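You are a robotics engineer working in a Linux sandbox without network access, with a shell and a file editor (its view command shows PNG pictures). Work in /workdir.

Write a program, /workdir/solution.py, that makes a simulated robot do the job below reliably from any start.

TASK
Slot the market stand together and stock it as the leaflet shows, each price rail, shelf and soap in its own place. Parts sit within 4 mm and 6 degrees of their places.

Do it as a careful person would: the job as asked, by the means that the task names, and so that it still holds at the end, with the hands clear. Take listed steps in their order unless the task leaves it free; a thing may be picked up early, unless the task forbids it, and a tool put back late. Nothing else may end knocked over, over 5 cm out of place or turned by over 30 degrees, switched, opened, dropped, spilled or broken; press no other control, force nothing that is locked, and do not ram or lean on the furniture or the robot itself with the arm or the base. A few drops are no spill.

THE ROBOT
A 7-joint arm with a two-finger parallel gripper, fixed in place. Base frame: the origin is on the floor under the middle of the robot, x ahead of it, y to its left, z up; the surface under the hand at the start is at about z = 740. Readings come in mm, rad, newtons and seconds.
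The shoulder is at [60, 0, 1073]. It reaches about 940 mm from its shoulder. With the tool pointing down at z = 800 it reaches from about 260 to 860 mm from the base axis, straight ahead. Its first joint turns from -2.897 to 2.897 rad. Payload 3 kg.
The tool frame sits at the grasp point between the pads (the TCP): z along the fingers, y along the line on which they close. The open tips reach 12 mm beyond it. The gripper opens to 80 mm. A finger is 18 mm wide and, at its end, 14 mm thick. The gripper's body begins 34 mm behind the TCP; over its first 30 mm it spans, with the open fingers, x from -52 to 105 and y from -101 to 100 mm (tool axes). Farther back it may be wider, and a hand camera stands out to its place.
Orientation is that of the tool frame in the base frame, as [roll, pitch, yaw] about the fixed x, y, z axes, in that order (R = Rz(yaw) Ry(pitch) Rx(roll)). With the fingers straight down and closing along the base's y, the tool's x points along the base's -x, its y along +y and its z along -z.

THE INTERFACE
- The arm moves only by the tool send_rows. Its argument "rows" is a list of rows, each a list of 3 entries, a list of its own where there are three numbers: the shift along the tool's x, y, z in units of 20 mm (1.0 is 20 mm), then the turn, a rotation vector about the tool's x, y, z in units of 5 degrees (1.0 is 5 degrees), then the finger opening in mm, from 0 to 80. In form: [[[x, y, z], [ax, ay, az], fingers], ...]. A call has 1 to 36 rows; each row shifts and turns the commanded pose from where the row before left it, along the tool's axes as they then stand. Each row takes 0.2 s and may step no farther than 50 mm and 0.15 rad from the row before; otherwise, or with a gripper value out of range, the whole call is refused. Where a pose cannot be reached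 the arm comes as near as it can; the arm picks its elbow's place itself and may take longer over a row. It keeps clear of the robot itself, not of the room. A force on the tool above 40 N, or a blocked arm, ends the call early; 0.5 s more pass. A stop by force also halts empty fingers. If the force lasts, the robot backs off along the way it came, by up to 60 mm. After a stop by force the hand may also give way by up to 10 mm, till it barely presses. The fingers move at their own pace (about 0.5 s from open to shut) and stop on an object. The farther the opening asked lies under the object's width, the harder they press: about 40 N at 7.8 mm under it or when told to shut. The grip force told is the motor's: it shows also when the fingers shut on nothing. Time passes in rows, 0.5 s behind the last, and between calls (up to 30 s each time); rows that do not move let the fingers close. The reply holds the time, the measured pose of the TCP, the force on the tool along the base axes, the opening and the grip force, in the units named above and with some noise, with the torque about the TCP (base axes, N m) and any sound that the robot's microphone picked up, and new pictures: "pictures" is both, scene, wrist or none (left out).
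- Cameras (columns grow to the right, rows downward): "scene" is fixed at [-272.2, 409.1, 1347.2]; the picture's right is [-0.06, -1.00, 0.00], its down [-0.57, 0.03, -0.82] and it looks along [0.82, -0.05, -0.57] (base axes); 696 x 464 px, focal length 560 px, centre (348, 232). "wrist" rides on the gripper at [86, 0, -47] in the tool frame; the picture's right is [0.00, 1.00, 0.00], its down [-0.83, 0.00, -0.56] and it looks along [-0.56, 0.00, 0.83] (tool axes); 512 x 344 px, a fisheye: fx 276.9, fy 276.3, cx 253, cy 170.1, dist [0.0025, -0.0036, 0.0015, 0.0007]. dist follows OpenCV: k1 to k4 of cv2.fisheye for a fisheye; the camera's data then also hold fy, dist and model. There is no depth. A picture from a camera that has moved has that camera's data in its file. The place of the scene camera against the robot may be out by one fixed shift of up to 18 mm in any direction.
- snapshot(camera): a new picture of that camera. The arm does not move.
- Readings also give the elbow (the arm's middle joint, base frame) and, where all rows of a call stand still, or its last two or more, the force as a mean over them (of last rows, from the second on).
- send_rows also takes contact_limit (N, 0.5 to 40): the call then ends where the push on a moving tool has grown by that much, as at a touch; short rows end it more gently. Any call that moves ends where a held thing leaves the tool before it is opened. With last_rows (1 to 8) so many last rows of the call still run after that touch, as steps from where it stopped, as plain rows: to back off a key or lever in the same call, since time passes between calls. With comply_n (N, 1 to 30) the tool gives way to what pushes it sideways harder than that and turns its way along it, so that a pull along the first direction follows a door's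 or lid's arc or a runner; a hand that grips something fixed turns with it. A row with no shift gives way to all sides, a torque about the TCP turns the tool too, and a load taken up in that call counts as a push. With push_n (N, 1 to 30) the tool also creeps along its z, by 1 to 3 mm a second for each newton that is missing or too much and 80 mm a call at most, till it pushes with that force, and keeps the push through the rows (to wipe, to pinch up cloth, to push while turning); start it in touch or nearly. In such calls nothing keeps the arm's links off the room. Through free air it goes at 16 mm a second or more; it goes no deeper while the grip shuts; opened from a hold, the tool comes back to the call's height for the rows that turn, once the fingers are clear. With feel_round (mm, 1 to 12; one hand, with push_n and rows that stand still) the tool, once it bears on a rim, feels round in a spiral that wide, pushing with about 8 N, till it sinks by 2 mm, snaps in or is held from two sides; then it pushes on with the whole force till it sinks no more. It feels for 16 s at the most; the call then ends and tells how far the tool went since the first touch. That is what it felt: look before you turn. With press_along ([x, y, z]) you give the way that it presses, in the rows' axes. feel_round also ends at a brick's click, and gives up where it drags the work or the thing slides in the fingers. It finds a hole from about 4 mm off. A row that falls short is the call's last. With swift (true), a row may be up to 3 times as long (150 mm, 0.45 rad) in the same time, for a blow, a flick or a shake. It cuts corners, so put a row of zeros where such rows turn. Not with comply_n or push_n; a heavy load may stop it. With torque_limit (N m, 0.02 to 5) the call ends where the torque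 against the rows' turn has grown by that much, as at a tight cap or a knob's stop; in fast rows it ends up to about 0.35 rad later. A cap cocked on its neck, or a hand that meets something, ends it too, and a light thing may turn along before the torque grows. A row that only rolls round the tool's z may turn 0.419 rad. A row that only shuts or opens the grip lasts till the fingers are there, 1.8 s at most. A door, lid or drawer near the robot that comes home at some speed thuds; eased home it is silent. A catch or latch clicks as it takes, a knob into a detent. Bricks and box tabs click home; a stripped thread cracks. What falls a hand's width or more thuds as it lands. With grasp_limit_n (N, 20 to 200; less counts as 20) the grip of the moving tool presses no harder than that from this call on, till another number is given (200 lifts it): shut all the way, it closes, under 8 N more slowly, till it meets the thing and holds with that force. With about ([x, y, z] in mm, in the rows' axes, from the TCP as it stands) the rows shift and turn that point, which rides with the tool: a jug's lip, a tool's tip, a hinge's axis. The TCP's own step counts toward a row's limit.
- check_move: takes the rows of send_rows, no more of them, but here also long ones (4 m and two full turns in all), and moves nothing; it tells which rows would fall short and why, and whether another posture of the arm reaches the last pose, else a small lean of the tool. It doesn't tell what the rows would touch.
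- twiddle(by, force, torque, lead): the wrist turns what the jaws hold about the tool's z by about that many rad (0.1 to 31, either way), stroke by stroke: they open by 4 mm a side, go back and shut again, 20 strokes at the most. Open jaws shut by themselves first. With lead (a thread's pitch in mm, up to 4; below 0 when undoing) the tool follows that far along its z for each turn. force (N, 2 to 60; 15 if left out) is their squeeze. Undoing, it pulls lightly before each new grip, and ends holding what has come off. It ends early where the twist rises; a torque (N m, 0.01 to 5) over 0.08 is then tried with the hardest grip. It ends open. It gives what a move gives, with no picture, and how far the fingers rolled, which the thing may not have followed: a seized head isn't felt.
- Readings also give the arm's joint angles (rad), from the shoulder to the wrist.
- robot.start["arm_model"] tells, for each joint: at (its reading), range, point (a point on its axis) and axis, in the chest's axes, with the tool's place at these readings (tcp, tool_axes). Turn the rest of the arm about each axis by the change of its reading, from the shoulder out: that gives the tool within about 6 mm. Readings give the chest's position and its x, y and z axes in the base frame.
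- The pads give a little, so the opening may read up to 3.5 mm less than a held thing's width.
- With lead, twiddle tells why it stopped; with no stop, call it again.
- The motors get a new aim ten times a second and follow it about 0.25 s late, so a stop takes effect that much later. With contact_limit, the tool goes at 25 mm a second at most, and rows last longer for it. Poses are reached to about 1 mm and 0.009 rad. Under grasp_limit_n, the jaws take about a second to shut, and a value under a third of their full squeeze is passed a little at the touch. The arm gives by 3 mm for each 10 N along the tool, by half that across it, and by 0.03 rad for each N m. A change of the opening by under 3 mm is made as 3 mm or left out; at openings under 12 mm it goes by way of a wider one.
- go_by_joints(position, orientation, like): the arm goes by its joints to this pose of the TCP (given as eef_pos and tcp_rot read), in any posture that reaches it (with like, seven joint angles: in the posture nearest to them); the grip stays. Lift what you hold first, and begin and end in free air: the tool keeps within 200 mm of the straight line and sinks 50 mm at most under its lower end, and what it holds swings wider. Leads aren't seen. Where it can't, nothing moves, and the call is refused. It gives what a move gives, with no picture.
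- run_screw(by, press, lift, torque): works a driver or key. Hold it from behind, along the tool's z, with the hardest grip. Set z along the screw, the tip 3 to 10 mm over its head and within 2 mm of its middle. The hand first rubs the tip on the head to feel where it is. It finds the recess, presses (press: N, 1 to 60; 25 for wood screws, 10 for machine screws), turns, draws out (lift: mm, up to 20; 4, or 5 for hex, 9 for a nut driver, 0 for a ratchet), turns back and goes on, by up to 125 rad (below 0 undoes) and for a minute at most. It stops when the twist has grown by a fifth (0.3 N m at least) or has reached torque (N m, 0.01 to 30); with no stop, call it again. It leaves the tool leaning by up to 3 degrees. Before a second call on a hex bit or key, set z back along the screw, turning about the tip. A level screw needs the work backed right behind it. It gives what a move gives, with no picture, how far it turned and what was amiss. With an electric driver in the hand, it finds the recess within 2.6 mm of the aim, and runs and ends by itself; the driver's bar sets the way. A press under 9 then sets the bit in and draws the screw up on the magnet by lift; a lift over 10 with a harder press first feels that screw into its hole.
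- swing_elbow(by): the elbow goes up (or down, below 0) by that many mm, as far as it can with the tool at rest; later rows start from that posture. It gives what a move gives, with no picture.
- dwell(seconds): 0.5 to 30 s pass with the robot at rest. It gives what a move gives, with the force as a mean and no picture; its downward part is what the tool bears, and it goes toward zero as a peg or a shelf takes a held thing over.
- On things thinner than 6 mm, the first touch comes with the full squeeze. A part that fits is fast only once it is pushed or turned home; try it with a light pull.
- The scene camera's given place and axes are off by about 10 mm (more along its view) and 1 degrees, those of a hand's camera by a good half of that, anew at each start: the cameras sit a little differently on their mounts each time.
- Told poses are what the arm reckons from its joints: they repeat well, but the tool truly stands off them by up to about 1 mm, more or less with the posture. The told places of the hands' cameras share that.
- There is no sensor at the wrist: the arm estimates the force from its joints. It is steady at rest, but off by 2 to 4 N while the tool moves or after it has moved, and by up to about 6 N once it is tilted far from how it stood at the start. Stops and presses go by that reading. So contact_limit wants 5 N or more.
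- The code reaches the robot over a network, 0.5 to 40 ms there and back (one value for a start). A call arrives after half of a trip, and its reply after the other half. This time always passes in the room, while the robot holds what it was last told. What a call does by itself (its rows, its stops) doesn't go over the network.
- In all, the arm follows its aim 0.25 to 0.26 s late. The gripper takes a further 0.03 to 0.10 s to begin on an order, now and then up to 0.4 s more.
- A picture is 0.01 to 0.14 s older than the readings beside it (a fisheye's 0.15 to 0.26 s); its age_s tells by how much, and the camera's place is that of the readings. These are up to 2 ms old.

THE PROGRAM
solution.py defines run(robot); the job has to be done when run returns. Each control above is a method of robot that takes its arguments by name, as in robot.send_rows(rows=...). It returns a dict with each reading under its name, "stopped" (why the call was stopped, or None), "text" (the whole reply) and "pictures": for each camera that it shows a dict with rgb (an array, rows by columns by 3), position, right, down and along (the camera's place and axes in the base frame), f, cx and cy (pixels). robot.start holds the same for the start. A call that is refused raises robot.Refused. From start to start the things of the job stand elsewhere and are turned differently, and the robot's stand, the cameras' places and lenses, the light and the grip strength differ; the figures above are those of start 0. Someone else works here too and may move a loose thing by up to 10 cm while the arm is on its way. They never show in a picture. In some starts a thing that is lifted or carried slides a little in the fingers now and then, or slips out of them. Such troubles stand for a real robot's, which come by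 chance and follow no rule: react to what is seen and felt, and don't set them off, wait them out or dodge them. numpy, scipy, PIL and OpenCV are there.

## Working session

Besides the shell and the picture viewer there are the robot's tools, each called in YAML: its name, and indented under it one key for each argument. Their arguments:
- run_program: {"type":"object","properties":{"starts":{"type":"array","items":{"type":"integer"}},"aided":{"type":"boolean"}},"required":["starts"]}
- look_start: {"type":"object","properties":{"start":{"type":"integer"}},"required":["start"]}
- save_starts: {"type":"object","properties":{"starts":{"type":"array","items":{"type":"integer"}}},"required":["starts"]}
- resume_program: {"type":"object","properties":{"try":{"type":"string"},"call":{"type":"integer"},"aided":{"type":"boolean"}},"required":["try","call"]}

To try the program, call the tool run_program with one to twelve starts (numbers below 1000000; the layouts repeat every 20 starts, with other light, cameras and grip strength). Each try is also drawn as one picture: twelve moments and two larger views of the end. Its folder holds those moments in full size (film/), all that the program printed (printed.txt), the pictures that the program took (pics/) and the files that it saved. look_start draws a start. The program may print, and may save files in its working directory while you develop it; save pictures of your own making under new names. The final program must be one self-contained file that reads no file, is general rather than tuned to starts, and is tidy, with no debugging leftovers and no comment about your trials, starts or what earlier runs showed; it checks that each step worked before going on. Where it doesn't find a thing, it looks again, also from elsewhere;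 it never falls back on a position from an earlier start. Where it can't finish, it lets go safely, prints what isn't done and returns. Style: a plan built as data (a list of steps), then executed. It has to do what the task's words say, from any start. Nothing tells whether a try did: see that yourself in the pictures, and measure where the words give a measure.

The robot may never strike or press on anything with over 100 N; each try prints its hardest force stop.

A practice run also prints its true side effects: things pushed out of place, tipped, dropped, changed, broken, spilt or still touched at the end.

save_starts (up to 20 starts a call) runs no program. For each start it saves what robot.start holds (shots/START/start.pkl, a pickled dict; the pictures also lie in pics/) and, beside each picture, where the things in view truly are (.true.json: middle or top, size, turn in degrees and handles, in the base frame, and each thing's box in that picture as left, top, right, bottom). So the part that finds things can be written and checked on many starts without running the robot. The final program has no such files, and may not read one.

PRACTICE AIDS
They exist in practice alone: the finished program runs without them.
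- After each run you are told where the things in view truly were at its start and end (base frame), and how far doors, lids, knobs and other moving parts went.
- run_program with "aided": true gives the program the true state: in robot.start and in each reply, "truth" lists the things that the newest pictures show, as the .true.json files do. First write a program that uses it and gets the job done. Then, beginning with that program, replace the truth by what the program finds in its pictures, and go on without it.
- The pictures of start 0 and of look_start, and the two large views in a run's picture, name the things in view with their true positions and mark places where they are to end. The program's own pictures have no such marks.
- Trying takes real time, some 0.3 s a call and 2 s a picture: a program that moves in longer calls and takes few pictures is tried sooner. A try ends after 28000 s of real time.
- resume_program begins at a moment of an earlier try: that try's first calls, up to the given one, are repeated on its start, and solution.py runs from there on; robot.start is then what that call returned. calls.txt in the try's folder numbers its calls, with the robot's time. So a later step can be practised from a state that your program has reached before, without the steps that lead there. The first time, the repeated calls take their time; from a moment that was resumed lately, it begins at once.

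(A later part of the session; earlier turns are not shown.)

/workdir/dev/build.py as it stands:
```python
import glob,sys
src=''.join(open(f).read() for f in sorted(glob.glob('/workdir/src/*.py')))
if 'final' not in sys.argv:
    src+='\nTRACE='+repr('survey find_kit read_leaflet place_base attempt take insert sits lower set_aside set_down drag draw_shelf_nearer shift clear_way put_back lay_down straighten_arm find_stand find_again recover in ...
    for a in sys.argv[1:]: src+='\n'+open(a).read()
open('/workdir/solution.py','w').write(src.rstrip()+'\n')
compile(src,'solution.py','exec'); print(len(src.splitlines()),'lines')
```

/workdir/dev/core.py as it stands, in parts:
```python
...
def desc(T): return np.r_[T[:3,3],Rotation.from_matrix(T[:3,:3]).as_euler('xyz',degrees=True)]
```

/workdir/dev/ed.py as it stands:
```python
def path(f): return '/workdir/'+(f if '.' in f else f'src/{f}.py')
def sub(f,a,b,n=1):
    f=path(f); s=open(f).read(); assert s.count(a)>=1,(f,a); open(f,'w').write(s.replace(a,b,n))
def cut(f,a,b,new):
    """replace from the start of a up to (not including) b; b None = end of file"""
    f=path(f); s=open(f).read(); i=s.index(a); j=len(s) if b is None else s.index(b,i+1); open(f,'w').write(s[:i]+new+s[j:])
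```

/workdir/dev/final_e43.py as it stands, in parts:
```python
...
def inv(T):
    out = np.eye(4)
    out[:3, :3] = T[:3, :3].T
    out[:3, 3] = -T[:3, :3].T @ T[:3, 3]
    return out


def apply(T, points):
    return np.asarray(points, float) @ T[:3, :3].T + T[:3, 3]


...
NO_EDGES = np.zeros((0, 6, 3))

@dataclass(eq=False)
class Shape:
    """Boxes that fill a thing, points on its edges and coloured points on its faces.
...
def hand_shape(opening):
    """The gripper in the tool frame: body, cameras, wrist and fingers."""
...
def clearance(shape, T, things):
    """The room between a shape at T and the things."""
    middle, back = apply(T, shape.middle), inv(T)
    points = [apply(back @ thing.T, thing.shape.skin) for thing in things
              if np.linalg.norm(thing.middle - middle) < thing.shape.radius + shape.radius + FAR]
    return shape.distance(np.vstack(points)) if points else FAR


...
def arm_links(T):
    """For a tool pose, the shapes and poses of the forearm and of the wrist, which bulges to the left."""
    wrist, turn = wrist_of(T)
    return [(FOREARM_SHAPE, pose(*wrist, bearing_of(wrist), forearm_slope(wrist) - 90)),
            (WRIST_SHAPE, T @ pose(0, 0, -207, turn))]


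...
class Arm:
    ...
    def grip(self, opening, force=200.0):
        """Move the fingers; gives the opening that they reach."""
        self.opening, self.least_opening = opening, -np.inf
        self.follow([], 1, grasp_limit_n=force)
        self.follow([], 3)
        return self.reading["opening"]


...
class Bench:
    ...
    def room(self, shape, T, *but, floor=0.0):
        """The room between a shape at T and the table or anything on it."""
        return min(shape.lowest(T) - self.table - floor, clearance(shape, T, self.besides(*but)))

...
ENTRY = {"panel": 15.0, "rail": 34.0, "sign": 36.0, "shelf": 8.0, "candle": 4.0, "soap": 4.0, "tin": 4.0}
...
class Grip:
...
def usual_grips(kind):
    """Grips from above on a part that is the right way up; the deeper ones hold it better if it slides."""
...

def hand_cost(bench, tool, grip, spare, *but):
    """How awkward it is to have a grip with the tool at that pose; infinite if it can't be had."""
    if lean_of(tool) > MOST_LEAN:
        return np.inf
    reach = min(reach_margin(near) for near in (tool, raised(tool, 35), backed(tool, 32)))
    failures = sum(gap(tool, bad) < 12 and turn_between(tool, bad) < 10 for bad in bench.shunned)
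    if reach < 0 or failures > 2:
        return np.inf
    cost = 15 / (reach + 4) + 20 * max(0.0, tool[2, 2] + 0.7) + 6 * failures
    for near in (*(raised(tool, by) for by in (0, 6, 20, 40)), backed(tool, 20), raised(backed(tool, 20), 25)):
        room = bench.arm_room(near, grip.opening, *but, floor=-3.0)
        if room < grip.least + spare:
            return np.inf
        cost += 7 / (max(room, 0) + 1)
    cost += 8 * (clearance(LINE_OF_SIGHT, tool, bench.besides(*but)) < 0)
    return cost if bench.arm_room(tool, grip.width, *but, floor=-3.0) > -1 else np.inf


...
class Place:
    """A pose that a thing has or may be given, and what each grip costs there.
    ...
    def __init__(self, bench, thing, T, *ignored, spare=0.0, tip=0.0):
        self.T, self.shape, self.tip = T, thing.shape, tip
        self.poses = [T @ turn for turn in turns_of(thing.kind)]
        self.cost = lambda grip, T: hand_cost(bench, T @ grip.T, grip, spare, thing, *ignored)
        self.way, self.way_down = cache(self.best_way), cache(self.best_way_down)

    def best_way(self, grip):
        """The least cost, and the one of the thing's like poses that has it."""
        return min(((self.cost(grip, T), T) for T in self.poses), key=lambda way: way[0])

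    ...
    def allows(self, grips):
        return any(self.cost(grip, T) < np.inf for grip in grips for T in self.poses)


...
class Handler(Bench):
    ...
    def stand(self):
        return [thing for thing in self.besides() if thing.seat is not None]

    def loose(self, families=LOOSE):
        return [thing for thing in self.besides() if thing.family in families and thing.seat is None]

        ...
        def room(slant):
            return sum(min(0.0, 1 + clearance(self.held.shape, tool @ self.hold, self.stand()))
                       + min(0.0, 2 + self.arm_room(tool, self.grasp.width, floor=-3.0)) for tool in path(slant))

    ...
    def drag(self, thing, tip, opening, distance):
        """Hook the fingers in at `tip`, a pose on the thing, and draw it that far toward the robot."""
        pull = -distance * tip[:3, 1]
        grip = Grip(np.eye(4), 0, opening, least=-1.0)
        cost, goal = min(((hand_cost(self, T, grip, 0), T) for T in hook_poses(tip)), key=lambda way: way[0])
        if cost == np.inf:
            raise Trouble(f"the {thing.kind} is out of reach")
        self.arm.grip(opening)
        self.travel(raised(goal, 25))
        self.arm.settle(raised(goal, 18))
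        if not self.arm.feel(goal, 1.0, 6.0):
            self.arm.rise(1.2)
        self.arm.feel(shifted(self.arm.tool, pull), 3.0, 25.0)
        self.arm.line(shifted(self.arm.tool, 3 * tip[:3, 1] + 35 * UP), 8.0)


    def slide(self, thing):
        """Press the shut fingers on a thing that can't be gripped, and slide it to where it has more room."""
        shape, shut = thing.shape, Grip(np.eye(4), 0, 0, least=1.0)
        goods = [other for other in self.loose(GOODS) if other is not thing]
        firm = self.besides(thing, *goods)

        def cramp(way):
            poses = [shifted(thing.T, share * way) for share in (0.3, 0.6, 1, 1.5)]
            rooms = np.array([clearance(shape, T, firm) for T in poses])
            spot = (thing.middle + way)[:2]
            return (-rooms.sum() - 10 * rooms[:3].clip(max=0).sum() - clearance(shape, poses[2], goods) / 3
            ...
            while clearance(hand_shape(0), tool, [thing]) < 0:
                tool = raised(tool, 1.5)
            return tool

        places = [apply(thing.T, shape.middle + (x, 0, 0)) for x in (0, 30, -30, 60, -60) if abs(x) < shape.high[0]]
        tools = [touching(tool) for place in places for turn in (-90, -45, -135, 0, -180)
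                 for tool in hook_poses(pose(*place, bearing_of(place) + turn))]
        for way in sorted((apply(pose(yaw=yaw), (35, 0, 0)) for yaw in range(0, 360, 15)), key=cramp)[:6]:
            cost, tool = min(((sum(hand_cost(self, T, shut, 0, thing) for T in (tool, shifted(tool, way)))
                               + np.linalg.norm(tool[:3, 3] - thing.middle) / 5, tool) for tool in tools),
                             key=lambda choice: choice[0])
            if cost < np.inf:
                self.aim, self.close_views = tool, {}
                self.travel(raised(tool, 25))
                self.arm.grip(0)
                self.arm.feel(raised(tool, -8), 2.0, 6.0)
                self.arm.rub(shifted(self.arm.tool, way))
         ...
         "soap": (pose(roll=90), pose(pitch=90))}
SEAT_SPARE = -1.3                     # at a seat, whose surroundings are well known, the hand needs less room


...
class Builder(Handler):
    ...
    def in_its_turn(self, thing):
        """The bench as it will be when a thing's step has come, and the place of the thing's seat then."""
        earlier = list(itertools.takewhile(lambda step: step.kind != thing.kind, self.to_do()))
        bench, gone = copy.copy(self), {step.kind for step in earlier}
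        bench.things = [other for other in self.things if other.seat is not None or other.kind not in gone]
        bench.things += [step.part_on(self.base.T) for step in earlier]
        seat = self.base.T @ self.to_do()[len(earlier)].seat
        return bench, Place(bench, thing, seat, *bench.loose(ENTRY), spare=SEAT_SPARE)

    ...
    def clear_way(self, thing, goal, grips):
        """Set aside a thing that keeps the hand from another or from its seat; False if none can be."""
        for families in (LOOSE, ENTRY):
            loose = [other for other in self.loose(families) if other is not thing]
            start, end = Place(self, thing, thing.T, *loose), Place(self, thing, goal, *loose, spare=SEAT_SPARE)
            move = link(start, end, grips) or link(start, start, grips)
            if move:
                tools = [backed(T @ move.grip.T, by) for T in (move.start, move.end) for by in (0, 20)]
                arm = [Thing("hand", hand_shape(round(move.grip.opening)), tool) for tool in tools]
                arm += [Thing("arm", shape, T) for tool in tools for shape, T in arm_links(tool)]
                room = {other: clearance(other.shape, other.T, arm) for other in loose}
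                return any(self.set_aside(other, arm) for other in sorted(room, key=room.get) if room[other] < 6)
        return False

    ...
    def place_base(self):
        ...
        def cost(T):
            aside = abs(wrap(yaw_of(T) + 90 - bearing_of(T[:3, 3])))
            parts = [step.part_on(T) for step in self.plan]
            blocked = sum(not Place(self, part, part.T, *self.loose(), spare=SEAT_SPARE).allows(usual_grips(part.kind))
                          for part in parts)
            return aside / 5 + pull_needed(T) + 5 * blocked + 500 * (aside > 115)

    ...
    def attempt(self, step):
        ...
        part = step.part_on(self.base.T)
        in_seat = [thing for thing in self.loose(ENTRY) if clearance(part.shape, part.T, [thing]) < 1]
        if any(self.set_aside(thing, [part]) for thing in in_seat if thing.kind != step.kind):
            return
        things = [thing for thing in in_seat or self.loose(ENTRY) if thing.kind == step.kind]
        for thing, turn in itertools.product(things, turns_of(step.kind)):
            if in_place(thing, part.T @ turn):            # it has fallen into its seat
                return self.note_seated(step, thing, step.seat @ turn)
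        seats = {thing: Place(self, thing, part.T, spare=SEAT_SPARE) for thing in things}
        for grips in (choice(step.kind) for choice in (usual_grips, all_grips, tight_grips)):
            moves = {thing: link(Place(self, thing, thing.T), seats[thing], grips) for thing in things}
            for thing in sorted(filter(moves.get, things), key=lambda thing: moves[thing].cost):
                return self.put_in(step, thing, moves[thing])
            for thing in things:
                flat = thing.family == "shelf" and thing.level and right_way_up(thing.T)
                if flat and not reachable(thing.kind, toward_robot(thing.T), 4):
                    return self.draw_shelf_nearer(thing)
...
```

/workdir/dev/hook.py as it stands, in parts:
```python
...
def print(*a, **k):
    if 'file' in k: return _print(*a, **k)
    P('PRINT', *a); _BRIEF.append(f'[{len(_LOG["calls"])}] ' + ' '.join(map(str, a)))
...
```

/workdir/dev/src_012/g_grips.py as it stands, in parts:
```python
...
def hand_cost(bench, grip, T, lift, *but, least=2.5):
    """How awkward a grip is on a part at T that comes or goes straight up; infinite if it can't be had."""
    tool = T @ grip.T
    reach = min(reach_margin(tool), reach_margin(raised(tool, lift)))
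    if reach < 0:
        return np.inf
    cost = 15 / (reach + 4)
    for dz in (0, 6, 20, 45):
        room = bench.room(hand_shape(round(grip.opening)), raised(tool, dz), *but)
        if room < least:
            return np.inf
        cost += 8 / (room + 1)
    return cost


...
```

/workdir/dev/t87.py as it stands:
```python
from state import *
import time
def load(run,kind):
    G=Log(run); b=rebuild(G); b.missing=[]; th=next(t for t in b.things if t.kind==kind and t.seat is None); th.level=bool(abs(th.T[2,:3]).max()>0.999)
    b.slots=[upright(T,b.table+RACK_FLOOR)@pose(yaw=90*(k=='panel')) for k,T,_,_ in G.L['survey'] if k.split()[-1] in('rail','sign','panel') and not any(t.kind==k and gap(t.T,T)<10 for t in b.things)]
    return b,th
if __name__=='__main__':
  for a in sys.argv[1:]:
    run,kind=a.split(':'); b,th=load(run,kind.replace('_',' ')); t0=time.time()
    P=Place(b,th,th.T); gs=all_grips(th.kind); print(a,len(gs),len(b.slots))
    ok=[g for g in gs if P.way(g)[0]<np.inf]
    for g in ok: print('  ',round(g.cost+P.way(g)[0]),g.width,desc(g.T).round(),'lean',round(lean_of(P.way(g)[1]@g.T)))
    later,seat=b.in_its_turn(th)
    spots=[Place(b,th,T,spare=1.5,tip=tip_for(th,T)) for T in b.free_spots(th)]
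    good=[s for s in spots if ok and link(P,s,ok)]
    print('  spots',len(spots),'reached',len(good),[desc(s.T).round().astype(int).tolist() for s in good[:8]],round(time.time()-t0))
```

```bash
cd /workdir; python dev/build.py >/dev/null; cd dev; python - <<'E'
from t87 import *
G=Log('043_start1032')
b,th=load('039_start1032','tin')
for n,(shot,tool,op,call) in enumerate(G.L['views']):
    if 236<call<266:
        H=hand_shape(35)
        rs=[(round(clearance(Shape([bx],NO_EDGES),tool,[o]),1),i,o.kind) for i,bx in enumerate(H.boxes) for o in b.stand()]
        rs+=[(round(clearance(s,T,[o]),1),'link',o.kind) for s,T in arm_links(tool) for o in b.stand()]
        print(call,desc(inv(b.base.T)@tool).round(),sorted(rs,key=lambda r:r[0])[:4])
        for o in b.stand():
            p=apply(inv(tool)@o.T,o.shape.skin); p=p[(p[:,2]<-25)&(p[:,2]>-130)&(p[:,0]<0)&(p[:,0]>-62)&(abs(p[:,1])<105)]
            if len(p) and call<245: print('    ',o.kind,p[np.argsort(-p[:,0]+p[:,2])[:4]].round().tolist())
E
cat e41.py | head -n 20
```

```text
237 [  59.  -65.  135. -180.   45.  -60.] [(13.3, 6, 'blue soap'), (18.4, 6, 'soap shelf'), (24.2, 7, 'blue soap'), (27.1, 6, 'panel')]
238 [  59.  -65.  135. -180.   45.  -60.] [(13.3, 6, 'blue soap'), (18.4, 6, 'soap shelf'), (24.2, 7, 'blue soap'), (27.1, 6, 'panel')]
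242 [  59.  -64.  117. -180.   48.  -60.] [(5.1, 6, 'soap shelf'), (12.2, 6, 'blue soap'), (12.7, 6, 'panel'), (14.6, 6, 'soap rail')]
243 [  59.  -64.  117. -180.   48.  -60.] [(5.1, 6, 'soap shelf'), (12.2, 6, 'blue soap'), (12.7, 6, 'panel'), (14.6, 6, 'soap rail')]
249 [  59.  -64.  117. -180.   48.  -59.] [(4.9, 6, 'soap shelf'), (12.1, 6, 'blue soap'), (12.8, 6, 'panel'), (14.5, 6, 'soap rail')]
250 [  59.  -64.  117. -180.   48.  -59.] [(4.9, 6, 'soap shelf'), (12.1, 6, 'blue soap'), (12.8, 6, 'panel'), (14.5, 6, 'soap rail')]
256 [ 59. -64. 118. 180.  49. -60.] [(4.9, 6, 'soap shelf'), (12.1, 6, 'blue soap'), (13.1, 6, 'panel'), (14.5, 6, 'soap rail')]
257 [ 59. -64. 118. 180.  49. -60.] [(4.9, 6, 'soap shelf'), (12.1, 6, 'blue soap'), (13.1, 6, 'panel'), (14.5, 6, 'soap rail')]
263 [  60.  -64.  117. -180.   50.  -59.] [(4.6, 6, 'soap shelf'), (11.8, 6, 'blue soap'), (12.0, 6, 'panel'), (14.3, 6, 'soap rail')]
264 [  60.  -64.  117. -180.   50.  -59.] [(4.6, 6, 'soap shelf'), (11.8, 6, 'blue soap'), (12.0, 6, 'panel'), (14.3, 6, 'soap rail')]
from ed import *
sub('b_shapes','''             [(-55, -48, -125), (-22, 48, -52)], [(68, -17, -75), (106, 17, -33)],
             [(32, -10, -125), (90, 10, -75)], [(-65, -65, -300), (65, 65, -125)]]''','''             [(-55, -48, -125), (-22, 48, -52)], [(-42, -40, -52), (-22, 40, -42)], [(68, -17, -75), (106, 17, -33)],
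             [(32, -10, -125), (90, 10, -75)], [(-65, -65, -300), (65, 65, -125)]]''')
sub('g_grips','((opening, -1), (100, 2.5))','((opening, -1), (100, 5))')
sub('g_grips','''    "rail": [*(((x, 0, 17), 2, 34, 48) for x in (0, 50, 85, 102)), *(((x, 0, 27), 1, 6, 20) for x in (0, 50, 100))],''',
'''    "rail": [*(((x, 0, 17), 2, 34, 48) for x in (0, 50, 85, 102)), *(((x, 0, 27), 1, 6, 20) for x in (0, 45, 80, 100))],''')
```

```bash
cd /workdir/dev; grep -n "SEAT_SPARE\|hand_cost(" ../src/*.py | cut -c1-170; cat > e44.py <<'E'
from ed import *
sub('g_grips','''def hand_cost(bench, tool, grip, spare, *but):
    """How awkward it is to have a grip with the tool at that pose; infinite if it can't be had."""''',
'''def hand_cost(bench, tool, grip, least, *but):
    """How awkward a grip is with the tool at that pose; infinite if it is out of reach or has under `least` room."""''')
sub('g_grips','if room < grip.least + spare:','if room < least:')
sub('g_grips','''        self.T, self.shape, self.tip = T, thing.shape, tip
''','''        self.T, self.shape, self.spare, self.tip = T, thing.shape, spare, tip
''')
sub('g_grips','hand_cost(bench, T @ grip.T, grip, spare, thing, *ignored)','hand_cost(bench, T @ grip.T, grip, self.room_for(grip), thing, *ignored)')
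sub('g_grips','''    def best_way(self, grip):''','''    def room_for(self, grip):
        return grip.least + self.spare

    def best_way(self, grip):''')
sub('g_grips','''@dataclass
class Move:''','''class Seat(Place):
    """A place on the stand, whose surroundings are so well known that little room will do."""

    def room_for(self, grip):
        return 1.2


@dataclass
class Move:''')
sub('i_job','''SEAT_SPARE = -1.3                     # at a seat, whose surroundings are well known, the hand needs less room
''','')
sub('i_job','Place(bench, thing, seat, *bench.loose(ENTRY), spare=SEAT_SPARE)','Seat(bench, thing, seat, *bench.loose(ENTRY))')
sub('i_job','Place(self, thing, goal, *loose, spare=SEAT_SPARE)','Seat(self, thing, goal, *loose)')
sub('i_job','''            blocked = sum(not Place(self, part, part.T, *self.loose(), spare=SEAT_SPARE).allows(usual_grips(part.kind))
                          for part in parts)''','''            blocked = sum(not Seat(self, part, part.T, *self.loose()).allows(usual_grips(part.kind)) for part in parts)''')
sub('i_job','Place(self, thing, part.T, spare=SEAT_SPARE)','Seat(self, thing, part.T)')
sub('h_hand','''        grip = Grip(np.eye(4), 0, opening, least=-1.0)
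        cost, goal = min(((hand_cost(self, T, grip, 0), T)''','''        grip = Grip(np.eye(4), 0, opening)
        cost, goal = min(((hand_cost(self, T, grip, -1.0), T)''')
sub('h_hand','shape, shut = thing.shape, Grip(np.eye(4), 0, 0, least=1.0)','shape, shut = thing.shape, Grip(np.eye(4), 0, 0)')
sub('h_hand','hand_cost(self, T, shut, 0, thing)','hand_cost(self, T, shut, 1.0, thing)')
E
python e44.py; grep -n "SEAT_SPARE" ../src/*.py *.py | cut -c1-80 | head; cd ..; python dev/build.py; cd dev; (timeout 500 python dry.py 024_start77 024_start88 023_start81 2>&1 | tail -n 8 | cut -c1-200) & (timeout 500 python dry.py 024_start90 024_start93 023_start83 2>&1 | tail -n 8 | cut -c1-200); wait
```

```text
../src/g_grips.py:130:def hand_cost(bench, tool, grip, spare, *but):
../src/g_grips.py:165:        self.cost = lambda grip, T: hand_cost(bench, T @ grip.T, grip, spare, thing, *ignored)
../src/h_hand.py:303:        cost, goal = min(((hand_cost(self, T, grip, 0), T) for T in hook_poses(tip)), key=lambda way: way[0])
../src/h_hand.py:337:            cost, tool = min(((sum(hand_cost(self, T, shut, 0, thing) for T in (tool, shifted(tool, way)))
../src/i_job.py:7:SEAT_SPARE = -1.3                     # at a seat, whose surroundings are well known, the hand needs less room
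../src/i_job.py:34:        return bench, Place(bench, thing, seat, *bench.loose(ENTRY), spare=SEAT_SPARE)
../src/i_job.py:130:            start, end = Place(self, thing, thing.T, *loose), Place(self, thing, goal, *loose, spare=SEAT_SPARE)
../src/i_job.py:163:            blocked = sum(not Place(self, part, part.T, *self.loose(), spare=SEAT_SPARE).allows(usual_grips(part.kind))
../src/i_job.py:208:        seats = {thing: Place(self, thing, part.T, spare=SEAT_SPARE) for thing in things}
_sol.py:2084:SEAT_SPARE = -1.3                     # at a seat, whose surroundin
_sol.py:2111:        return bench, Place(bench, thing, seat, *bench.loose(ENTRY)
_sol.py:2207:            start, end = Place(self, thing, thing.T, *loose), Place
_sol.py:2240:            blocked = sum(not Place(self, part, part.T, *self.loose
_sol.py:2285:        seats = {thing: Place(self, thing, part.T, spare=SEAT_SPARE
e18.py:113:sub('i_job','''SEAT_SPARE = -1.3 ''','''# How far short of the right 
e18.py:115:SEAT_SPARE = -1.3 ''')
e25.py:90:sub('i_job','''            blocked = sum(not Place(self, Thing(step.ki
e25.py:93:            blocked = sum(not Place(self, part, part.T, *self.loose(),
e44.py:25:sub('i_job','''SEAT_SPARE = -1.3                     # at a seat, whos
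2504 lines
024_start90 13s left 0 DRAG base 12 | ppa128 | ppa128 | ASIDE sign(4,L0,r654)[ 834. -250.  760.    0.    0.   21.] | tra24 | sra24 | cra24 | tsh17 | DRAG soap shelf 66 | ssh17 | csh14 | ssi57 | cca27 
024_start93 17s left 0 ppa128 | ppa128 | ASIDE sign(6,L20,r694)[ 803.  429.  760.    0.    0. -116.] | ASIDE soap rail(13,L0,r664)[715. 228. 744.   0.   0. 136.] | tra24 | sra24 | cra24 | tsh17 | ssh1
023_start83 15s left 0 ppa128 | ppa128 | ASIDE sign(6,L20,r629)[ 825.  315.  740.    0.    0. -100.] | tra24 | sra24 | cra24 | tsh17 | ssh17 | csh14 | ssi58 | cca27 | cca27 | gso30 | pso40 | bso40 | t
024_start77 14s left 0 ppa128 | ppa128 | ASIDE sign(3,L0,r554)[685. 412. 760.   0.   0.  49.] | tra24 | sra24 | cra24 | tsh17 | DRAG soap shelf 71 | ssh17 | csh14 | ssi57 | cca27 | cca37 | gso30 | pso
024_start88 12s left 0 ppa128 | ppa128 | ASIDE sign(4,L0,r618)[ 754.  391.  760.    0.    0. -137.] | tra24 | sra24 | cra24 | tsh17 | ssh17 | csh14 | ssi57 | cca27 | cca27 | gso40 | pso40 | bso40 | tt
023_start81 19s left 0 ppa128 | ASIDE candle(31,L52,r861)[825. 165. 740.   0.   0. -90.] | ppa128 | ASIDE sign(4,L0,r612)[765. 315. 760.   0.   0.  51.] | tra24 | sra24 | cra24 | tsh17 | ssh17 | csh14
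```

```bash
cd /workdir; python dev/build.py final; awk 'length>120{print FILENAME": "FNR}' solution.py; python -m pyflakes solution.py 2>&1 | head; python -c "import ast;ast.parse(open('solution.py').read())"; cp solution.py dev/final_e44.py; cp -r src dev/src_044; sed -n 1,20p solution.py; grep -n -A42 "def slide" solution.py
```

```text
2397 lines
python3.13: No module named pyflakes
"""Slot the market stand together and stock it as its leaflet shows.

The hand camera is calibrated on the stand's base, every part is found by its colour and
measured by fitting its edges, and a plan of steps (part, seat) is carried out.  Each part
is measured again in the hand just above its seat, felt home, and checked by eye.
Lengths are in mm; a pose is a 4 x 4 matrix; a part's origin is the middle of its underside.
"""
import copy
import itertools
from contextlib import suppress
from dataclasses import dataclass, field, replace
from functools import cache, cached_property

import cv2
import numpy as np
from scipy.ndimage import map_coordinates, maximum_filter1d
from scipy.spatial import ConvexHull, cKDTree
from scipy.spatial.transform import Rotation

# ---------------------------------------------------------------- poses
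2053:    def slide(self, thing):
2054-        """Press the shut fingers on a thing that can't be gripped, and slide it to where it has more room."""
2055-        shape, shut = thing.shape, Grip(np.eye(4), 0, 0)
2056-        goods = [other for other in self.loose(GOODS) if other is not thing]
2057-        firm = self.besides(thing, *goods)
2058-
2059-        def cramp(way):
2060-            poses = [shifted(thing.T, share * way) for share in (0.3, 0.6, 1, 1.5)]
2061-            rooms = np.array([clearance(shape, T, firm) for T in poses])
2062-            spot = (thing.middle + way)[:2]
2063-            return (-rooms.sum() - 10 * rooms[:3].clip(max=0).sum() - clearance(shape, poses[2], goods) / 3
2064-                    + 3 * remoteness(spot) + 1000 * ~self.on_table(spot, 40))
2065-
2066-        def touching(tool):
2067-            while clearance(hand_shape(0), tool, [thing]) < 0:
2068-                tool = raised(tool, 1.5)
2069-            return tool
2070-
2071-        places = [apply(thing.T, shape.middle + (x, 0, 0)) for x in (0, 30, -30, 60, -60) if abs(x) < shape.high[0]]
2072-        tools = [touching(tool) for place in places for turn in (-90, -45, -135, 0, -180)
2073-                 for tool in hook_poses(pose(*place, bearing_of(place) + turn))]
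2074-        for way in sorted((apply(pose(yaw=yaw), (35, 0, 0)) for yaw in range(0, 360, 15)), key=cramp)[:6]:
2075-            cost, tool = min(((sum(hand_cost(self, T, shut, 1.0, thing) for T in (tool, shifted(tool, way)))
2076-                               + np.linalg.norm(tool[:3, 3] - thing.middle) / 5, tool) for tool in tools),
2077-                             key=lambda choice: choice[0])
2078-            if cost < np.inf:
2079-                self.aim, self.close_views = tool, {}
2080-                self.travel(raised(tool, 25))
2081-                self.arm.grip(0)
2082-                self.arm.feel(raised(tool, -8), 2.0, 6.0)
2083-                self.arm.rub(shifted(self.arm.tool, way))
2084-                self.arm.rise(35)
2085-                thing.T = shifted(thing.T, way)
2086-                return
2087-
2088-# ---------------------------------------------------------------- doing the job
2089-
2090-
2091-# The ways in which a part can rest on the bare table, besides the right way up.
2092-LYING = {"panel": (pose(pitch=90), pose(pitch=-90)), "shelf": (pose(roll=180),),
2093-         "soap": (pose(roll=90), pose(pitch=90))}
2094-
2095-
```

run_program:
  starts: [135,136,137,138,139,140,141,142,143,144]

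```text
start 135: the program ran to its end; ended at 1134 s after 772 calls; force stops 0; side effects: none; picture: runs/044_start135/film.png
truly, at the start (base frame, mm): stand base middle [619.0, 481.0, 750.0], turned -44.0 degrees; stepped side panel middle [770.0, 322.0, 839.0], turned -72.0 degrees; stepped side panel middle [787.0, 273.0, 839.0], turned -72.0 degrees; price rail middle [637.0, 102.0, 761.0], turned -45.0 degrees; price rail middle [660.0, 125.0, 761.0], turned -45.0 degrees; price rail middle [614.0, 79.0, 761.0], turned -45.0 degrees; arched sign middle [684.0, 149.0, 784.0], turned -45.0 degrees; tin shelf middle [390.0, 639.0, 758.0], turned -42.0 degrees; soap shelf middle [444.0, 698.0, 758.0], turned -42.0 degrees; candle shelf middle [336.0, 579.0, 758.0], turned -42.0 degrees; balm tin middle [202.0, 524.0, 751.0], turned -56.0 degrees; guest soap middle [421.0, 443.0, 763.0], turned -9.0 degrees; balm tin middle [476.0, 370.0, 751.0], turned 175.0 degrees; guest soap middle [269.0, 744.0, 763.0], turned 114.0 degrees; balm tin middle [372.0, 394.0, 751.0], turned -104.0 degrees; guest soap middle [305.0, 424.0, 763.0], turned 111.0 degrees
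truly, at the end (base frame, mm): stand base middle [602.0, 462.0, 750.0], turned -46.0 degrees; stepped side panel middle [669.0, 393.0, 840.0], turned -46.0 degrees; stepped side panel middle [535.0, 530.0, 840.0], turned -46.0 degrees; price rail middle [544.0, 405.0, 779.0], turned -46.0 degrees; price rail middle [581.0, 441.0, 819.0], turned -46.0 degrees; price rail middle [618.0, 477.0, 859.0], turned -46.0 degrees; arched sign middle [658.0, 515.0, 941.0], turned 134.0 degrees; tin shelf middle [554.0, 416.0, 800.0], turned -46.0 degrees; soap shelf middle [592.0, 452.0, 840.0], turned -46.0 degrees; candle shelf middle [630.0, 488.0, 880.0], turned -46.0 degrees; balm tin middle [512.0, 459.0, 811.0], turned -176.0 degrees; guest soap middle [552.0, 495.0, 863.0], turned -46.0 degrees; balm tin middle [596.0, 372.0, 811.0], turned 156.0 degrees; guest soap middle [592.0, 453.0, 863.0], turned 134.0 degrees; balm tin middle [553.0, 416.0, 811.0], turned -165.0 degrees; guest soap middle [634.0, 408.0, 863.0], turned 134.0 degrees
The stand is built and stocked.

start 136: the program ran to its end; ended at 1180 s after 783 calls; force stops 0; side effects: none; picture: runs/044_start136/film.png
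truly, at the start (base frame, mm): stand base middle [696.0, 331.0, 750.0], turned -46.0 degrees; stepped side panel middle [882.0, 243.0, 839.0], turned -49.0 degrees; stepped side panel middle [916.0, 203.0, 839.0], turned -49.0 degrees; price rail middle [794.0, 21.0, 761.0], turned -53.0 degrees; price rail middle [821.0, 41.0, 761.0], turned -53.0 degrees; price rail middle [768.0, 1.0, 761.0], turned -53.0 degrees; arched sign middle [847.0, 61.0, 784.0], turned -53.0 degrees; tin shelf middle [491.0, 565.0, 758.0], turned -44.0 degrees; soap shelf middle [546.0, 622.0, 758.0], turned -44.0 degrees; candle shelf middle [435.0, 507.0, 758.0], turned -44.0 degrees; balm tin middle [464.0, 227.0, 751.0], turned 29.0 degrees; guest soap middle [622.0, 182.0, 763.0], turned -152.0 degrees; balm tin middle [301.0, 413.0, 751.0], turned -162.0 degrees; guest soap middle [454.0, 314.0, 763.0], turned 111.0 degrees; balm tin middle [395.0, 376.0, 751.0], turned 71.0 degrees; guest soap middle [542.0, 233.0, 763.0], turned -84.0 degrees
truly, at the end (base frame, mm): stand base middle [698.0, 332.0, 750.0], turned -46.0 degrees; stepped side panel middle [632.0, 401.0, 840.0], turned -46.0 degrees; stepped side panel middle [764.0, 262.0, 840.0], turned -46.0 degrees; price rail middle [640.0, 276.0, 779.0], turned -46.0 degrees; price rail middle [677.0, 312.0, 819.0], turned 134.0 degrees; price rail middle [715.0, 348.0, 859.0], turned -46.0 degrees; arched sign middle [754.0, 386.0, 941.0], turned -46.0 degrees; tin shelf middle [651.0, 286.0, 800.0], turned -46.0 degrees; soap shelf middle [689.0, 322.0, 840.0], turned -46.0 degrees; candle shelf middle [726.0, 359.0, 880.0], turned -46.0 degrees; balm tin middle [693.0, 242.0, 811.0], turned -62.0 degrees; guest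 soap middle [647.0, 366.0, 863.0], turned 134.0 degrees; balm tin middle [651.0, 285.0, 811.0], turned 78.0 degrees; guest soap middle [688.0, 323.0, 863.0], turned 134.0 degrees; balm tin middle [610.0, 329.0, 811.0], turned -35.0 degrees; guest soap middle [730.0, 278.0, 863.0], turned -46.0 degrees
candle: the candle isn't where it was
The stand is built and stocked.

start 137: the program ran to its end; ended at 1206 s after 830 calls; force stops 0; side effects: none; picture: runs/044_start137/film.png
truly, at the start (base frame, mm): stand base middle [435.0, 544.0, 750.0], turned -129.0 degrees; stepped side panel middle [646.0, 405.0, 839.0], turned -41.0 degrees; stepped side panel middle [685.0, 372.0, 839.0], turned -41.0 degrees; price rail middle [512.0, 199.0, 761.0], turned -40.0 degrees; price rail middle [533.0, 225.0, 761.0], turned -40.0 degrees; price rail middle [491.0, 174.0, 761.0], turned -40.0 degrees; arched sign middle [554.0, 250.0, 784.0], turned -40.0 degrees; tin shelf middle [267.0, 752.0, 758.0], turned -43.0 degrees; soap shelf middle [321.0, 810.0, 758.0], turned -43.0 degrees; candle shelf middle [212.0, 694.0, 758.0], turned -43.0 degrees; balm tin middle [54.0, 635.0, 751.0], turned -22.0 degrees; guest soap middle [249.0, 369.0, 763.0], turned -48.0 degrees; balm tin middle [21.0, 580.0, 751.0], turned 123.0 degrees; guest soap middle [330.0, 333.0, 763.0], turned -172.0 degrees; balm tin middle [203.0, 552.0, 751.0], turned 48.0 degrees; guest soap middle [189.0, 454.0, 763.0], turned 35.0 degrees
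truly, at the end (base frame, mm): stand base middle [440.0, 544.0, 750.0], turned -129.0 degrees; stepped side panel middle [501.0, 618.0, 840.0], turned 51.0 degrees; stepped side panel middle [379.0, 470.0, 840.0], turned 51.0 degrees; price rail middle [502.0, 492.0, 779.0], turned -130.0 degrees; price rail middle [462.0, 526.0, 819.0], turned -130.0 degrees; price rail middle [422.0, 559.0, 859.0], turned -129.0 degrees; arched sign middle [380.0, 594.0, 941.0], turned -129.0 degrees; tin shelf middle [491.0, 503.0, 800.0], turned 51.0 degrees; soap shelf middle [449.0, 536.0, 840.0], turned 51.0 degrees; candle shelf middle [410.0, 569.0, 880.0], turned -129.0 degrees; balm tin middle [453.0, 456.0, 811.0], turned -92.0 degrees; guest soap middle [411.0, 490.0, 863.0], turned 50.0 degrees; balm tin middle [491.0, 502.0, 811.0], turned 83.0 degrees; guest soap middle [449.0, 536.0, 863.0], turned -129.0 degrees; balm tin middle [530.0, 549.0, 811.0], turned 146.0 degrees; guest soap middle [487.0, 582.0, 863.0], turned 50.0 degrees
The panel doesn't sit right.
The stand is built and stocked.

start 138: the program ran to its end; ended at 1262 s after 867 calls; force stops 0; side effects: none; picture: runs/044_start138/film.png
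truly, at the start (base frame, mm): stand base middle [783.0, -131.0, 750.0], turned 2.0 degrees; stepped side panel middle [799.0, -383.0, 839.0], turned -118.0 degrees; stepped side panel middle [775.0, -429.0, 839.0], turned -118.0 degrees; price rail middle [569.0, -447.0, 761.0], turned -89.0 degrees; price rail middle [602.0, -446.0, 761.0], turned -89.0 degrees; price rail middle [536.0, -447.0, 761.0], turned -89.0 degrees; arched sign middle [635.0, -446.0, 784.0], turned -89.0 degrees; tin shelf middle [800.0, 114.0, 758.0], turned -92.0 degrees; soap shelf middle [880.0, 111.0, 758.0], turned -92.0 degrees; candle shelf middle [720.0, 117.0, 758.0], turned -92.0 degrees; balm tin middle [557.0, 161.0, 751.0], turned -81.0 degrees; guest soap middle [550.0, -101.0, 763.0], turned -113.0 degrees; balm tin middle [550.0, 15.0, 751.0], turned -168.0 degrees; guest soap middle [611.0, -39.0, 763.0], turned 60.0 degrees; balm tin middle [630.0, 76.0, 751.0], turned -88.0 degrees; guest soap middle [629.0, 167.0, 763.0], turned -123.0 degrees
truly, at the end (base frame, mm): stand base middle [756.0, -134.0, 750.0], turned 2.0 degrees; stepped side panel middle [852.0, -131.0, 840.0], turned -178.0 degrees; stepped side panel middle [660.0, -137.0, 840.0], turned -178.0 degrees; price rail middle [757.0, -157.0, 859.0], turned -178.0 degrees; arched sign middle [758.0, -212.0, 941.0], turned 2.0 degrees; tin shelf middle [754.0, -69.0, 800.0], turned -178.0 degrees; soap shelf middle [756.0, -121.0, 840.0], turned -178.0 degrees; candle shelf middle [757.0, -173.0, 880.0], turned -178.0 degrees; balm tin middle [754.0, -67.0, 811.0], turned 101.0 degrees; guest soap middle [816.0, -120.0, 863.0], turned -178.0 degrees; balm tin middle [813.0, -66.0, 811.0], turned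 -2.0 degrees; guest soap middle [755.0, -120.0, 863.0], turned -178.0 degrees; balm tin middle [693.0, -70.0, 811.0], turned -145.0 degrees; guest soap middle [696.0, -124.0, 863.0], turned 2.0 degrees; votive candle middle [799.0, -172.0, 902.0], turned 65.0 degrees; votive candle middle [716.0, -175.0, 902.0], turned -172.0 degrees
green soap: the green soap didn't come up
green soap: it has slipped out of the fingers
The stand is built and stocked.

start 139: the program ran to its end; ended at 1156 s after 808 calls; force stops 0; side effects: none; picture: runs/044_start139/film.png
truly, at the start (base frame, mm): stand base middle [540.0, 526.0, 750.0], turned -41.0 degrees; stepped side panel middle [738.0, 451.0, 839.0], turned -38.0 degrees; stepped side panel middle [779.0, 419.0, 839.0], turned -38.0 degrees; price rail middle [638.0, 213.0, 761.0], turned -47.0 degrees; price rail middle [662.0, 236.0, 761.0], turned -47.0 degrees; price rail middle [614.0, 190.0, 761.0], turned -47.0 degrees; arched sign middle [686.0, 258.0, 784.0], turned -47.0 degrees; tin shelf middle [347.0, 740.0, 758.0], turned -41.0 degrees; soap shelf middle [400.0, 800.0, 758.0], turned -41.0 degrees; candle shelf middle [295.0, 680.0, 758.0], turned -41.0 degrees; balm tin middle [330.0, 443.0, 751.0], turned 24.0 degrees; guest soap middle [358.0, 497.0, 763.0], turned -36.0 degrees; balm tin middle [196.0, 663.0, 751.0], turned 26.0 degrees; guest soap middle [267.0, 504.0, 763.0], turned -152.0 degrees; balm tin middle [325.0, 548.0, 751.0], turned -28.0 degrees; guest soap middle [387.0, 386.0, 763.0], turned 161.0 degrees
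truly, at the end (base frame, mm): stand base middle [536.0, 521.0, 750.0], turned -41.0 degrees; stepped side panel middle [462.0, 583.0, 840.0], turned -41.0 degrees; stepped side panel middle [609.0, 458.0, 840.0], turned -41.0 degrees; price rail middle [483.0, 459.0, 779.0], turned -41.0 degrees; price rail middle [517.0, 499.0, 819.0], turned -40.0 degrees; price rail middle [551.0, 538.0, 859.0], turned -41.0 degrees; arched sign middle [586.0, 580.0, 941.0], turned 140.0 degrees; tin shelf middle [493.0, 471.0, 800.0], turned -40.0 degrees; soap shelf middle [527.0, 511.0, 840.0], turned -40.0 degrees; candle shelf middle [561.0, 550.0, 880.0], turned -40.0 degrees; balm tin middle [539.0, 432.0, 811.0], turned 56.0 degrees; guest soap middle [482.0, 551.0, 863.0], turned -40.0 degrees; balm tin middle [446.0, 509.0, 811.0], turned 14.0 degrees; guest soap middle [527.0, 511.0, 863.0], turned 140.0 degrees; balm tin middle [491.0, 471.0, 811.0], turned -9.0 degrees; guest soap middle [574.0, 472.0, 863.0], turned 139.0 degrees
candle: the candle isn't where it was
The stand is built and stocked.

start 140: the program ran to its end; ended at 1148 s after 809 calls; force stops 0; side effects: none; picture: runs/044_start140/film.png
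truly, at the start (base frame, mm): stand base middle [605.0, 392.0, 750.0], turned -45.0 degrees; stepped side panel middle [782.0, 270.0, 839.0], turned -61.0 degrees; stepped side panel middle [808.0, 224.0, 839.0], turned -61.0 degrees; price rail middle [676.0, 65.0, 761.0], turned -51.0 degrees; price rail middle [701.0, 86.0, 761.0], turned -51.0 degrees; price rail middle [650.0, 44.0, 761.0], turned -51.0 degrees; arched sign middle [727.0, 107.0, 784.0], turned -51.0 degrees; tin shelf middle [412.0, 606.0, 758.0], turned -40.0 degrees; soap shelf middle [463.0, 668.0, 758.0], turned -40.0 degrees; candle shelf middle [361.0, 545.0, 758.0], turned -40.0 degrees; balm tin middle [222.0, 569.0, 751.0], turned -122.0 degrees; guest soap middle [513.0, 241.0, 763.0], turned 46.0 degrees; balm tin middle [288.0, 470.0, 751.0], turned -145.0 degrees; guest soap middle [321.0, 410.0, 763.0], turned -113.0 degrees; balm tin middle [402.0, 388.0, 751.0], turned 75.0 degrees; guest soap middle [437.0, 275.0, 763.0], turned 119.0 degrees
truly, at the end (base frame, mm): stand base middle [603.0, 391.0, 750.0], turned -45.0 degrees; stepped side panel middle [536.0, 460.0, 840.0], turned -45.0 degrees; stepped side panel middle [671.0, 323.0, 840.0], turned -45.0 degrees; price rail middle [546.0, 334.0, 779.0], turned 135.0 degrees; price rail middle [583.0, 371.0, 819.0], turned -45.0 degrees; price rail middle [620.0, 407.0, 859.0], turned -45.0 degrees; arched sign middle [659.0, 447.0, 941.0], turned -45.0 degrees; tin shelf middle [557.0, 346.0, 800.0], turned -45.0 degrees; soap shelf middle [595.0, 383.0, 840.0], turned -45.0 degrees; candle shelf middle [632.0, 419.0, 880.0], turned -45.0 degrees; balm tin middle [556.0, 345.0, 811.0], turned 119.0 degrees; guest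 soap middle [553.0, 426.0, 863.0], turned -45.0 degrees; balm tin middle [514.0, 388.0, 811.0], turned 92.0 degrees; guest soap middle [595.0, 383.0, 863.0], turned 135.0 degrees; balm tin middle [599.0, 302.0, 811.0], turned 121.0 degrees; guest soap middle [637.0, 341.0, 863.0], turned 135.0 degrees
The stand is built and stocked.

start 141: the program ran to its end; ended at 1400 s after 910 calls; force stops 0; side effects: none; picture: runs/044_start141/film.png
truly, at the start (base frame, mm): stand base middle [557.0, 427.0, 750.0], turned -126.0 degrees; stepped side panel middle [711.0, 289.0, 839.0], turned -39.0 degrees; stepped side panel middle [751.0, 256.0, 839.0], turned -39.0 degrees; price rail middle [616.0, 65.0, 761.0], turned -45.0 degrees; price rail middle [640.0, 88.0, 761.0], turned -45.0 degrees; price rail middle [593.0, 41.0, 761.0], turned -45.0 degrees; arched sign middle [663.0, 111.0, 784.0], turned -45.0 degrees; tin shelf middle [321.0, 562.0, 758.0], turned -39.0 degrees; soap shelf middle [371.0, 624.0, 758.0], turned -39.0 degrees; candle shelf middle [271.0, 500.0, 758.0], turned -39.0 degrees; balm tin middle [131.0, 515.0, 751.0], turned -102.0 degrees; guest soap middle [253.0, 348.0, 763.0], turned -53.0 degrees; balm tin middle [468.0, 258.0, 751.0], turned -133.0 degrees; guest soap middle [437.0, 189.0, 763.0], turned -174.0 degrees; balm tin middle [195.0, 658.0, 751.0], turned -34.0 degrees; guest soap middle [377.0, 294.0, 763.0], turned -49.0 degrees
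truly, at the end (base frame, mm): stand base middle [557.0, 427.0, 750.0], turned -126.0 degrees; stepped side panel middle [501.0, 349.0, 840.0], turned -126.0 degrees; stepped side panel middle [614.0, 505.0, 840.0], turned -126.0 degrees; price rail middle [492.0, 474.0, 779.0], turned 54.0 degrees; price rail middle [534.0, 444.0, 819.0], turned -126.0 degrees; price rail middle [576.0, 413.0, 859.0], turned -126.0 degrees; arched sign middle [621.0, 381.0, 941.0], turned -126.0 degrees; tin shelf middle [505.0, 466.0, 800.0], turned -126.0 degrees; soap shelf middle [548.0, 435.0, 840.0], turned -126.0 degrees; candle shelf middle [590.0, 404.0, 880.0], turned -126.0 degrees; balm tin middle [470.0, 417.0, 811.0], turned 54.0 degrees; guest soap middle [584.0, 483.0, 863.0], turned 54.0 degrees; balm tin middle [504.0, 467.0, 811.0], turned 130.0 degrees; guest soap middle [548.0, 435.0, 863.0], turned 54.0 degrees; balm tin middle [539.0, 515.0, 811.0], turned 136.0 degrees; guest soap middle [513.0, 385.0, 863.0], turned -126.0 degrees
soap shelf: it has slipped out of the fingers
tin: it has slipped out of the fingers
The stand is built and stocked.

start 142: the program ran to its end; ended at 1151 s after 780 calls; force stops 0; side effects: none; picture: runs/044_start142/film.png
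truly, at the start (base frame, mm): stand base middle [469.0, 479.0, 750.0], turned -44.0 degrees; stepped side panel middle [606.0, 372.0, 839.0], turned -50.0 degrees; stepped side panel middle [639.0, 332.0, 839.0], turned -50.0 degrees; price rail middle [558.0, 123.0, 761.0], turned -49.0 degrees; price rail middle [583.0, 145.0, 761.0], turned -49.0 degrees; price rail middle [533.0, 102.0, 761.0], turned -49.0 degrees; arched sign middle [609.0, 166.0, 784.0], turned -49.0 degrees; tin shelf middle [284.0, 667.0, 758.0], turned -50.0 degrees; soap shelf middle [346.0, 718.0, 758.0], turned -50.0 degrees; candle shelf middle [223.0, 616.0, 758.0], turned -50.0 degrees; balm tin middle [92.0, 526.0, 751.0], turned 127.0 degrees; guest soap middle [224.0, 461.0, 763.0], turned -116.0 degrees; balm tin middle [354.0, 393.0, 751.0], turned -43.0 degrees; guest soap middle [158.0, 555.0, 763.0], turned -17.0 degrees; balm tin middle [143.0, 482.0, 751.0], turned 82.0 degrees; guest soap middle [285.0, 448.0, 763.0], turned -50.0 degrees
truly, at the end (base frame, mm): stand base middle [468.0, 477.0, 750.0], turned -44.0 degrees; stepped side panel middle [536.0, 410.0, 840.0], turned -44.0 degrees; stepped side panel middle [399.0, 544.0, 840.0], turned -44.0 degrees; price rail middle [411.0, 419.0, 779.0], turned -44.0 degrees; price rail middle [447.0, 456.0, 819.0], turned -44.0 degrees; price rail middle [484.0, 493.0, 859.0], turned -44.0 degrees; arched sign middle [522.0, 532.0, 941.0], turned -44.0 degrees; tin shelf middle [422.0, 430.0, 800.0], turned -44.0 degrees; soap shelf middle [459.0, 467.0, 840.0], turned -44.0 degrees; candle shelf middle [495.0, 504.0, 880.0], turned -44.0 degrees; balm tin middle [379.0, 471.0, 811.0], turned 9.0 degrees; guest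 soap middle [416.0, 509.0, 863.0], turned -44.0 degrees; balm tin middle [465.0, 387.0, 811.0], turned -42.0 degrees; guest soap middle [458.0, 468.0, 863.0], turned -44.0 degrees; balm tin middle [421.0, 429.0, 811.0], turned -55.0 degrees; guest soap middle [501.0, 425.0, 863.0], turned -44.0 degrees
candle: the candle isn't where it was
The stand is built and stocked.

start 143: the program ran to its end; ended at 1136 s after 782 calls; force stops 0; side effects: none; picture: runs/044_start143/film.png
truly, at the start (base frame, mm): stand base middle [499.0, 488.0, 750.0], turned 40.0 degrees; stepped side panel middle [664.0, 409.0, 839.0], turned -38.0 degrees; stepped side panel middle [705.0, 377.0, 839.0], turned -38.0 degrees; price rail middle [607.0, 172.0, 761.0], turned -39.0 degrees; price rail middle [628.0, 198.0, 761.0], turned -39.0 degrees; price rail middle [587.0, 147.0, 761.0], turned -39.0 degrees; arched sign middle [649.0, 224.0, 784.0], turned -39.0 degrees; tin shelf middle [310.0, 695.0, 758.0], turned -45.0 degrees; soap shelf middle [366.0, 752.0, 758.0], turned -45.0 degrees; candle shelf middle [254.0, 638.0, 758.0], turned -45.0 degrees; balm tin middle [260.0, 453.0, 751.0], turned 82.0 degrees; guest soap middle [351.0, 343.0, 763.0], turned -15.0 degrees; balm tin middle [78.0, 635.0, 751.0], turned -163.0 degrees; guest soap middle [146.0, 614.0, 763.0], turned -78.0 degrees; balm tin middle [201.0, 523.0, 751.0], turned -160.0 degrees; guest soap middle [302.0, 402.0, 763.0], turned -24.0 degrees
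truly, at the end (base frame, mm): stand base middle [501.0, 486.0, 750.0], turned 41.0 degrees; stepped side panel middle [573.0, 549.0, 840.0], turned 41.0 degrees; stepped side panel middle [428.0, 424.0, 840.0], turned 41.0 degrees; price rail middle [553.0, 425.0, 779.0], turned -139.0 degrees; price rail middle [519.0, 464.0, 819.0], turned -139.0 degrees; price rail middle [485.0, 503.0, 859.0], turned -139.0 degrees; arched sign middle [449.0, 545.0, 941.0], turned -139.0 degrees; tin shelf middle [544.0, 437.0, 800.0], turned -139.0 degrees; soap shelf middle [509.0, 477.0, 840.0], turned 41.0 degrees; candle shelf middle [475.0, 516.0, 880.0], turned -139.0 degrees; balm tin middle [543.0, 436.0, 811.0], turned 153.0 degrees; guest soap middle [462.0, 438.0, 863.0], turned 41.0 degrees; balm tin middle [499.0, 397.0, 811.0], turned 163.0 degrees; guest soap middle [508.0, 477.0, 863.0], turned -139.0 degrees; balm tin middle [590.0, 475.0, 811.0], turned -66.0 degrees; guest soap middle [554.0, 517.0, 863.0], turned 41.0 degrees
tin: the tin isn't where it was
The stand is built and stocked.

start 144: the program ran to its end; ended at 1357 s after 908 calls; force stops 0; side effects: none; picture: runs/044_start144/film.png
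truly, at the start (base frame, mm): stand base middle [463.0, 392.0, 750.0], turned -45.0 degrees; stepped side panel middle [663.0, 313.0, 839.0], turned -34.0 degrees; stepped side panel middle [706.0, 283.0, 839.0], turned -34.0 degrees; price rail middle [564.0, 104.0, 761.0], turned -47.0 degrees; price rail middle [588.0, 126.0, 761.0], turned -47.0 degrees; price rail middle [540.0, 81.0, 761.0], turned -47.0 degrees; arched sign middle [611.0, 149.0, 784.0], turned -47.0 degrees; tin shelf middle [274.0, 592.0, 758.0], turned -45.0 degrees; soap shelf middle [330.0, 648.0, 758.0], turned -45.0 degrees; candle shelf middle [217.0, 535.0, 758.0], turned -45.0 degrees; balm tin middle [94.0, 509.0, 751.0], turned -89.0 degrees; guest soap middle [245.0, 284.0, 763.0], turned -62.0 degrees; balm tin middle [175.0, 423.0, 751.0], turned -21.0 degrees; guest soap middle [256.0, 391.0, 763.0], turned 33.0 degrees; balm tin middle [423.0, 661.0, 751.0], turned -56.0 degrees; guest soap middle [488.0, 579.0, 763.0], turned -115.0 degrees
truly, at the end (base frame, mm): stand base middle [463.0, 393.0, 750.0], turned -45.0 degrees; stepped side panel middle [531.0, 325.0, 840.0], turned -45.0 degrees; stepped side panel middle [395.0, 460.0, 840.0], turned -45.0 degrees; price rail middle [406.0, 335.0, 779.0], turned -45.0 degrees; price rail middle [443.0, 372.0, 819.0], turned -45.0 degrees; price rail middle [480.0, 409.0, 859.0], turned -45.0 degrees; arched sign middle [518.0, 448.0, 941.0], turned -45.0 degrees; tin shelf middle [417.0, 346.0, 800.0], turned -45.0 degrees; soap shelf middle [454.0, 384.0, 840.0], turned -45.0 degrees; candle shelf middle [491.0, 420.0, 880.0], turned -45.0 degrees; balm tin middle [374.0, 388.0, 811.0], turned 136.0 degrees; guest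 soap middle [411.0, 427.0, 863.0], turned 135.0 degrees; balm tin middle [416.0, 345.0, 811.0], turned -171.0 degrees; guest soap middle [455.0, 384.0, 863.0], turned -45.0 degrees; balm tin middle [459.0, 304.0, 811.0], turned -27.0 degrees; guest soap middle [497.0, 341.0, 863.0], turned -45.0 degrees
panel: it has slipped out of the fingers
The stand is built and stocked.
```

```bash
cd /workdir; cmp solution.py dev/final_e44.py && echo same; python - <<'E'
from PIL import Image
im=Image.open('runs/044_start135/film.png'); print(im.size)
E
ls runs/044_start135 runs/044_start135/film
```

```text
same
(1280, 1000)
runs/044_start135:
calls.txt
film
film.png
pics
printed.txt
solution.py

runs/044_start135/film:
00_0s.png
01_110s.png
02_175s.png
03_309s.png
04_482s.png
05_604s.png
06_659s.png
07_775s.png
08_877s.png
09_998s.png
10_1047s.png
11_1134s.png
```

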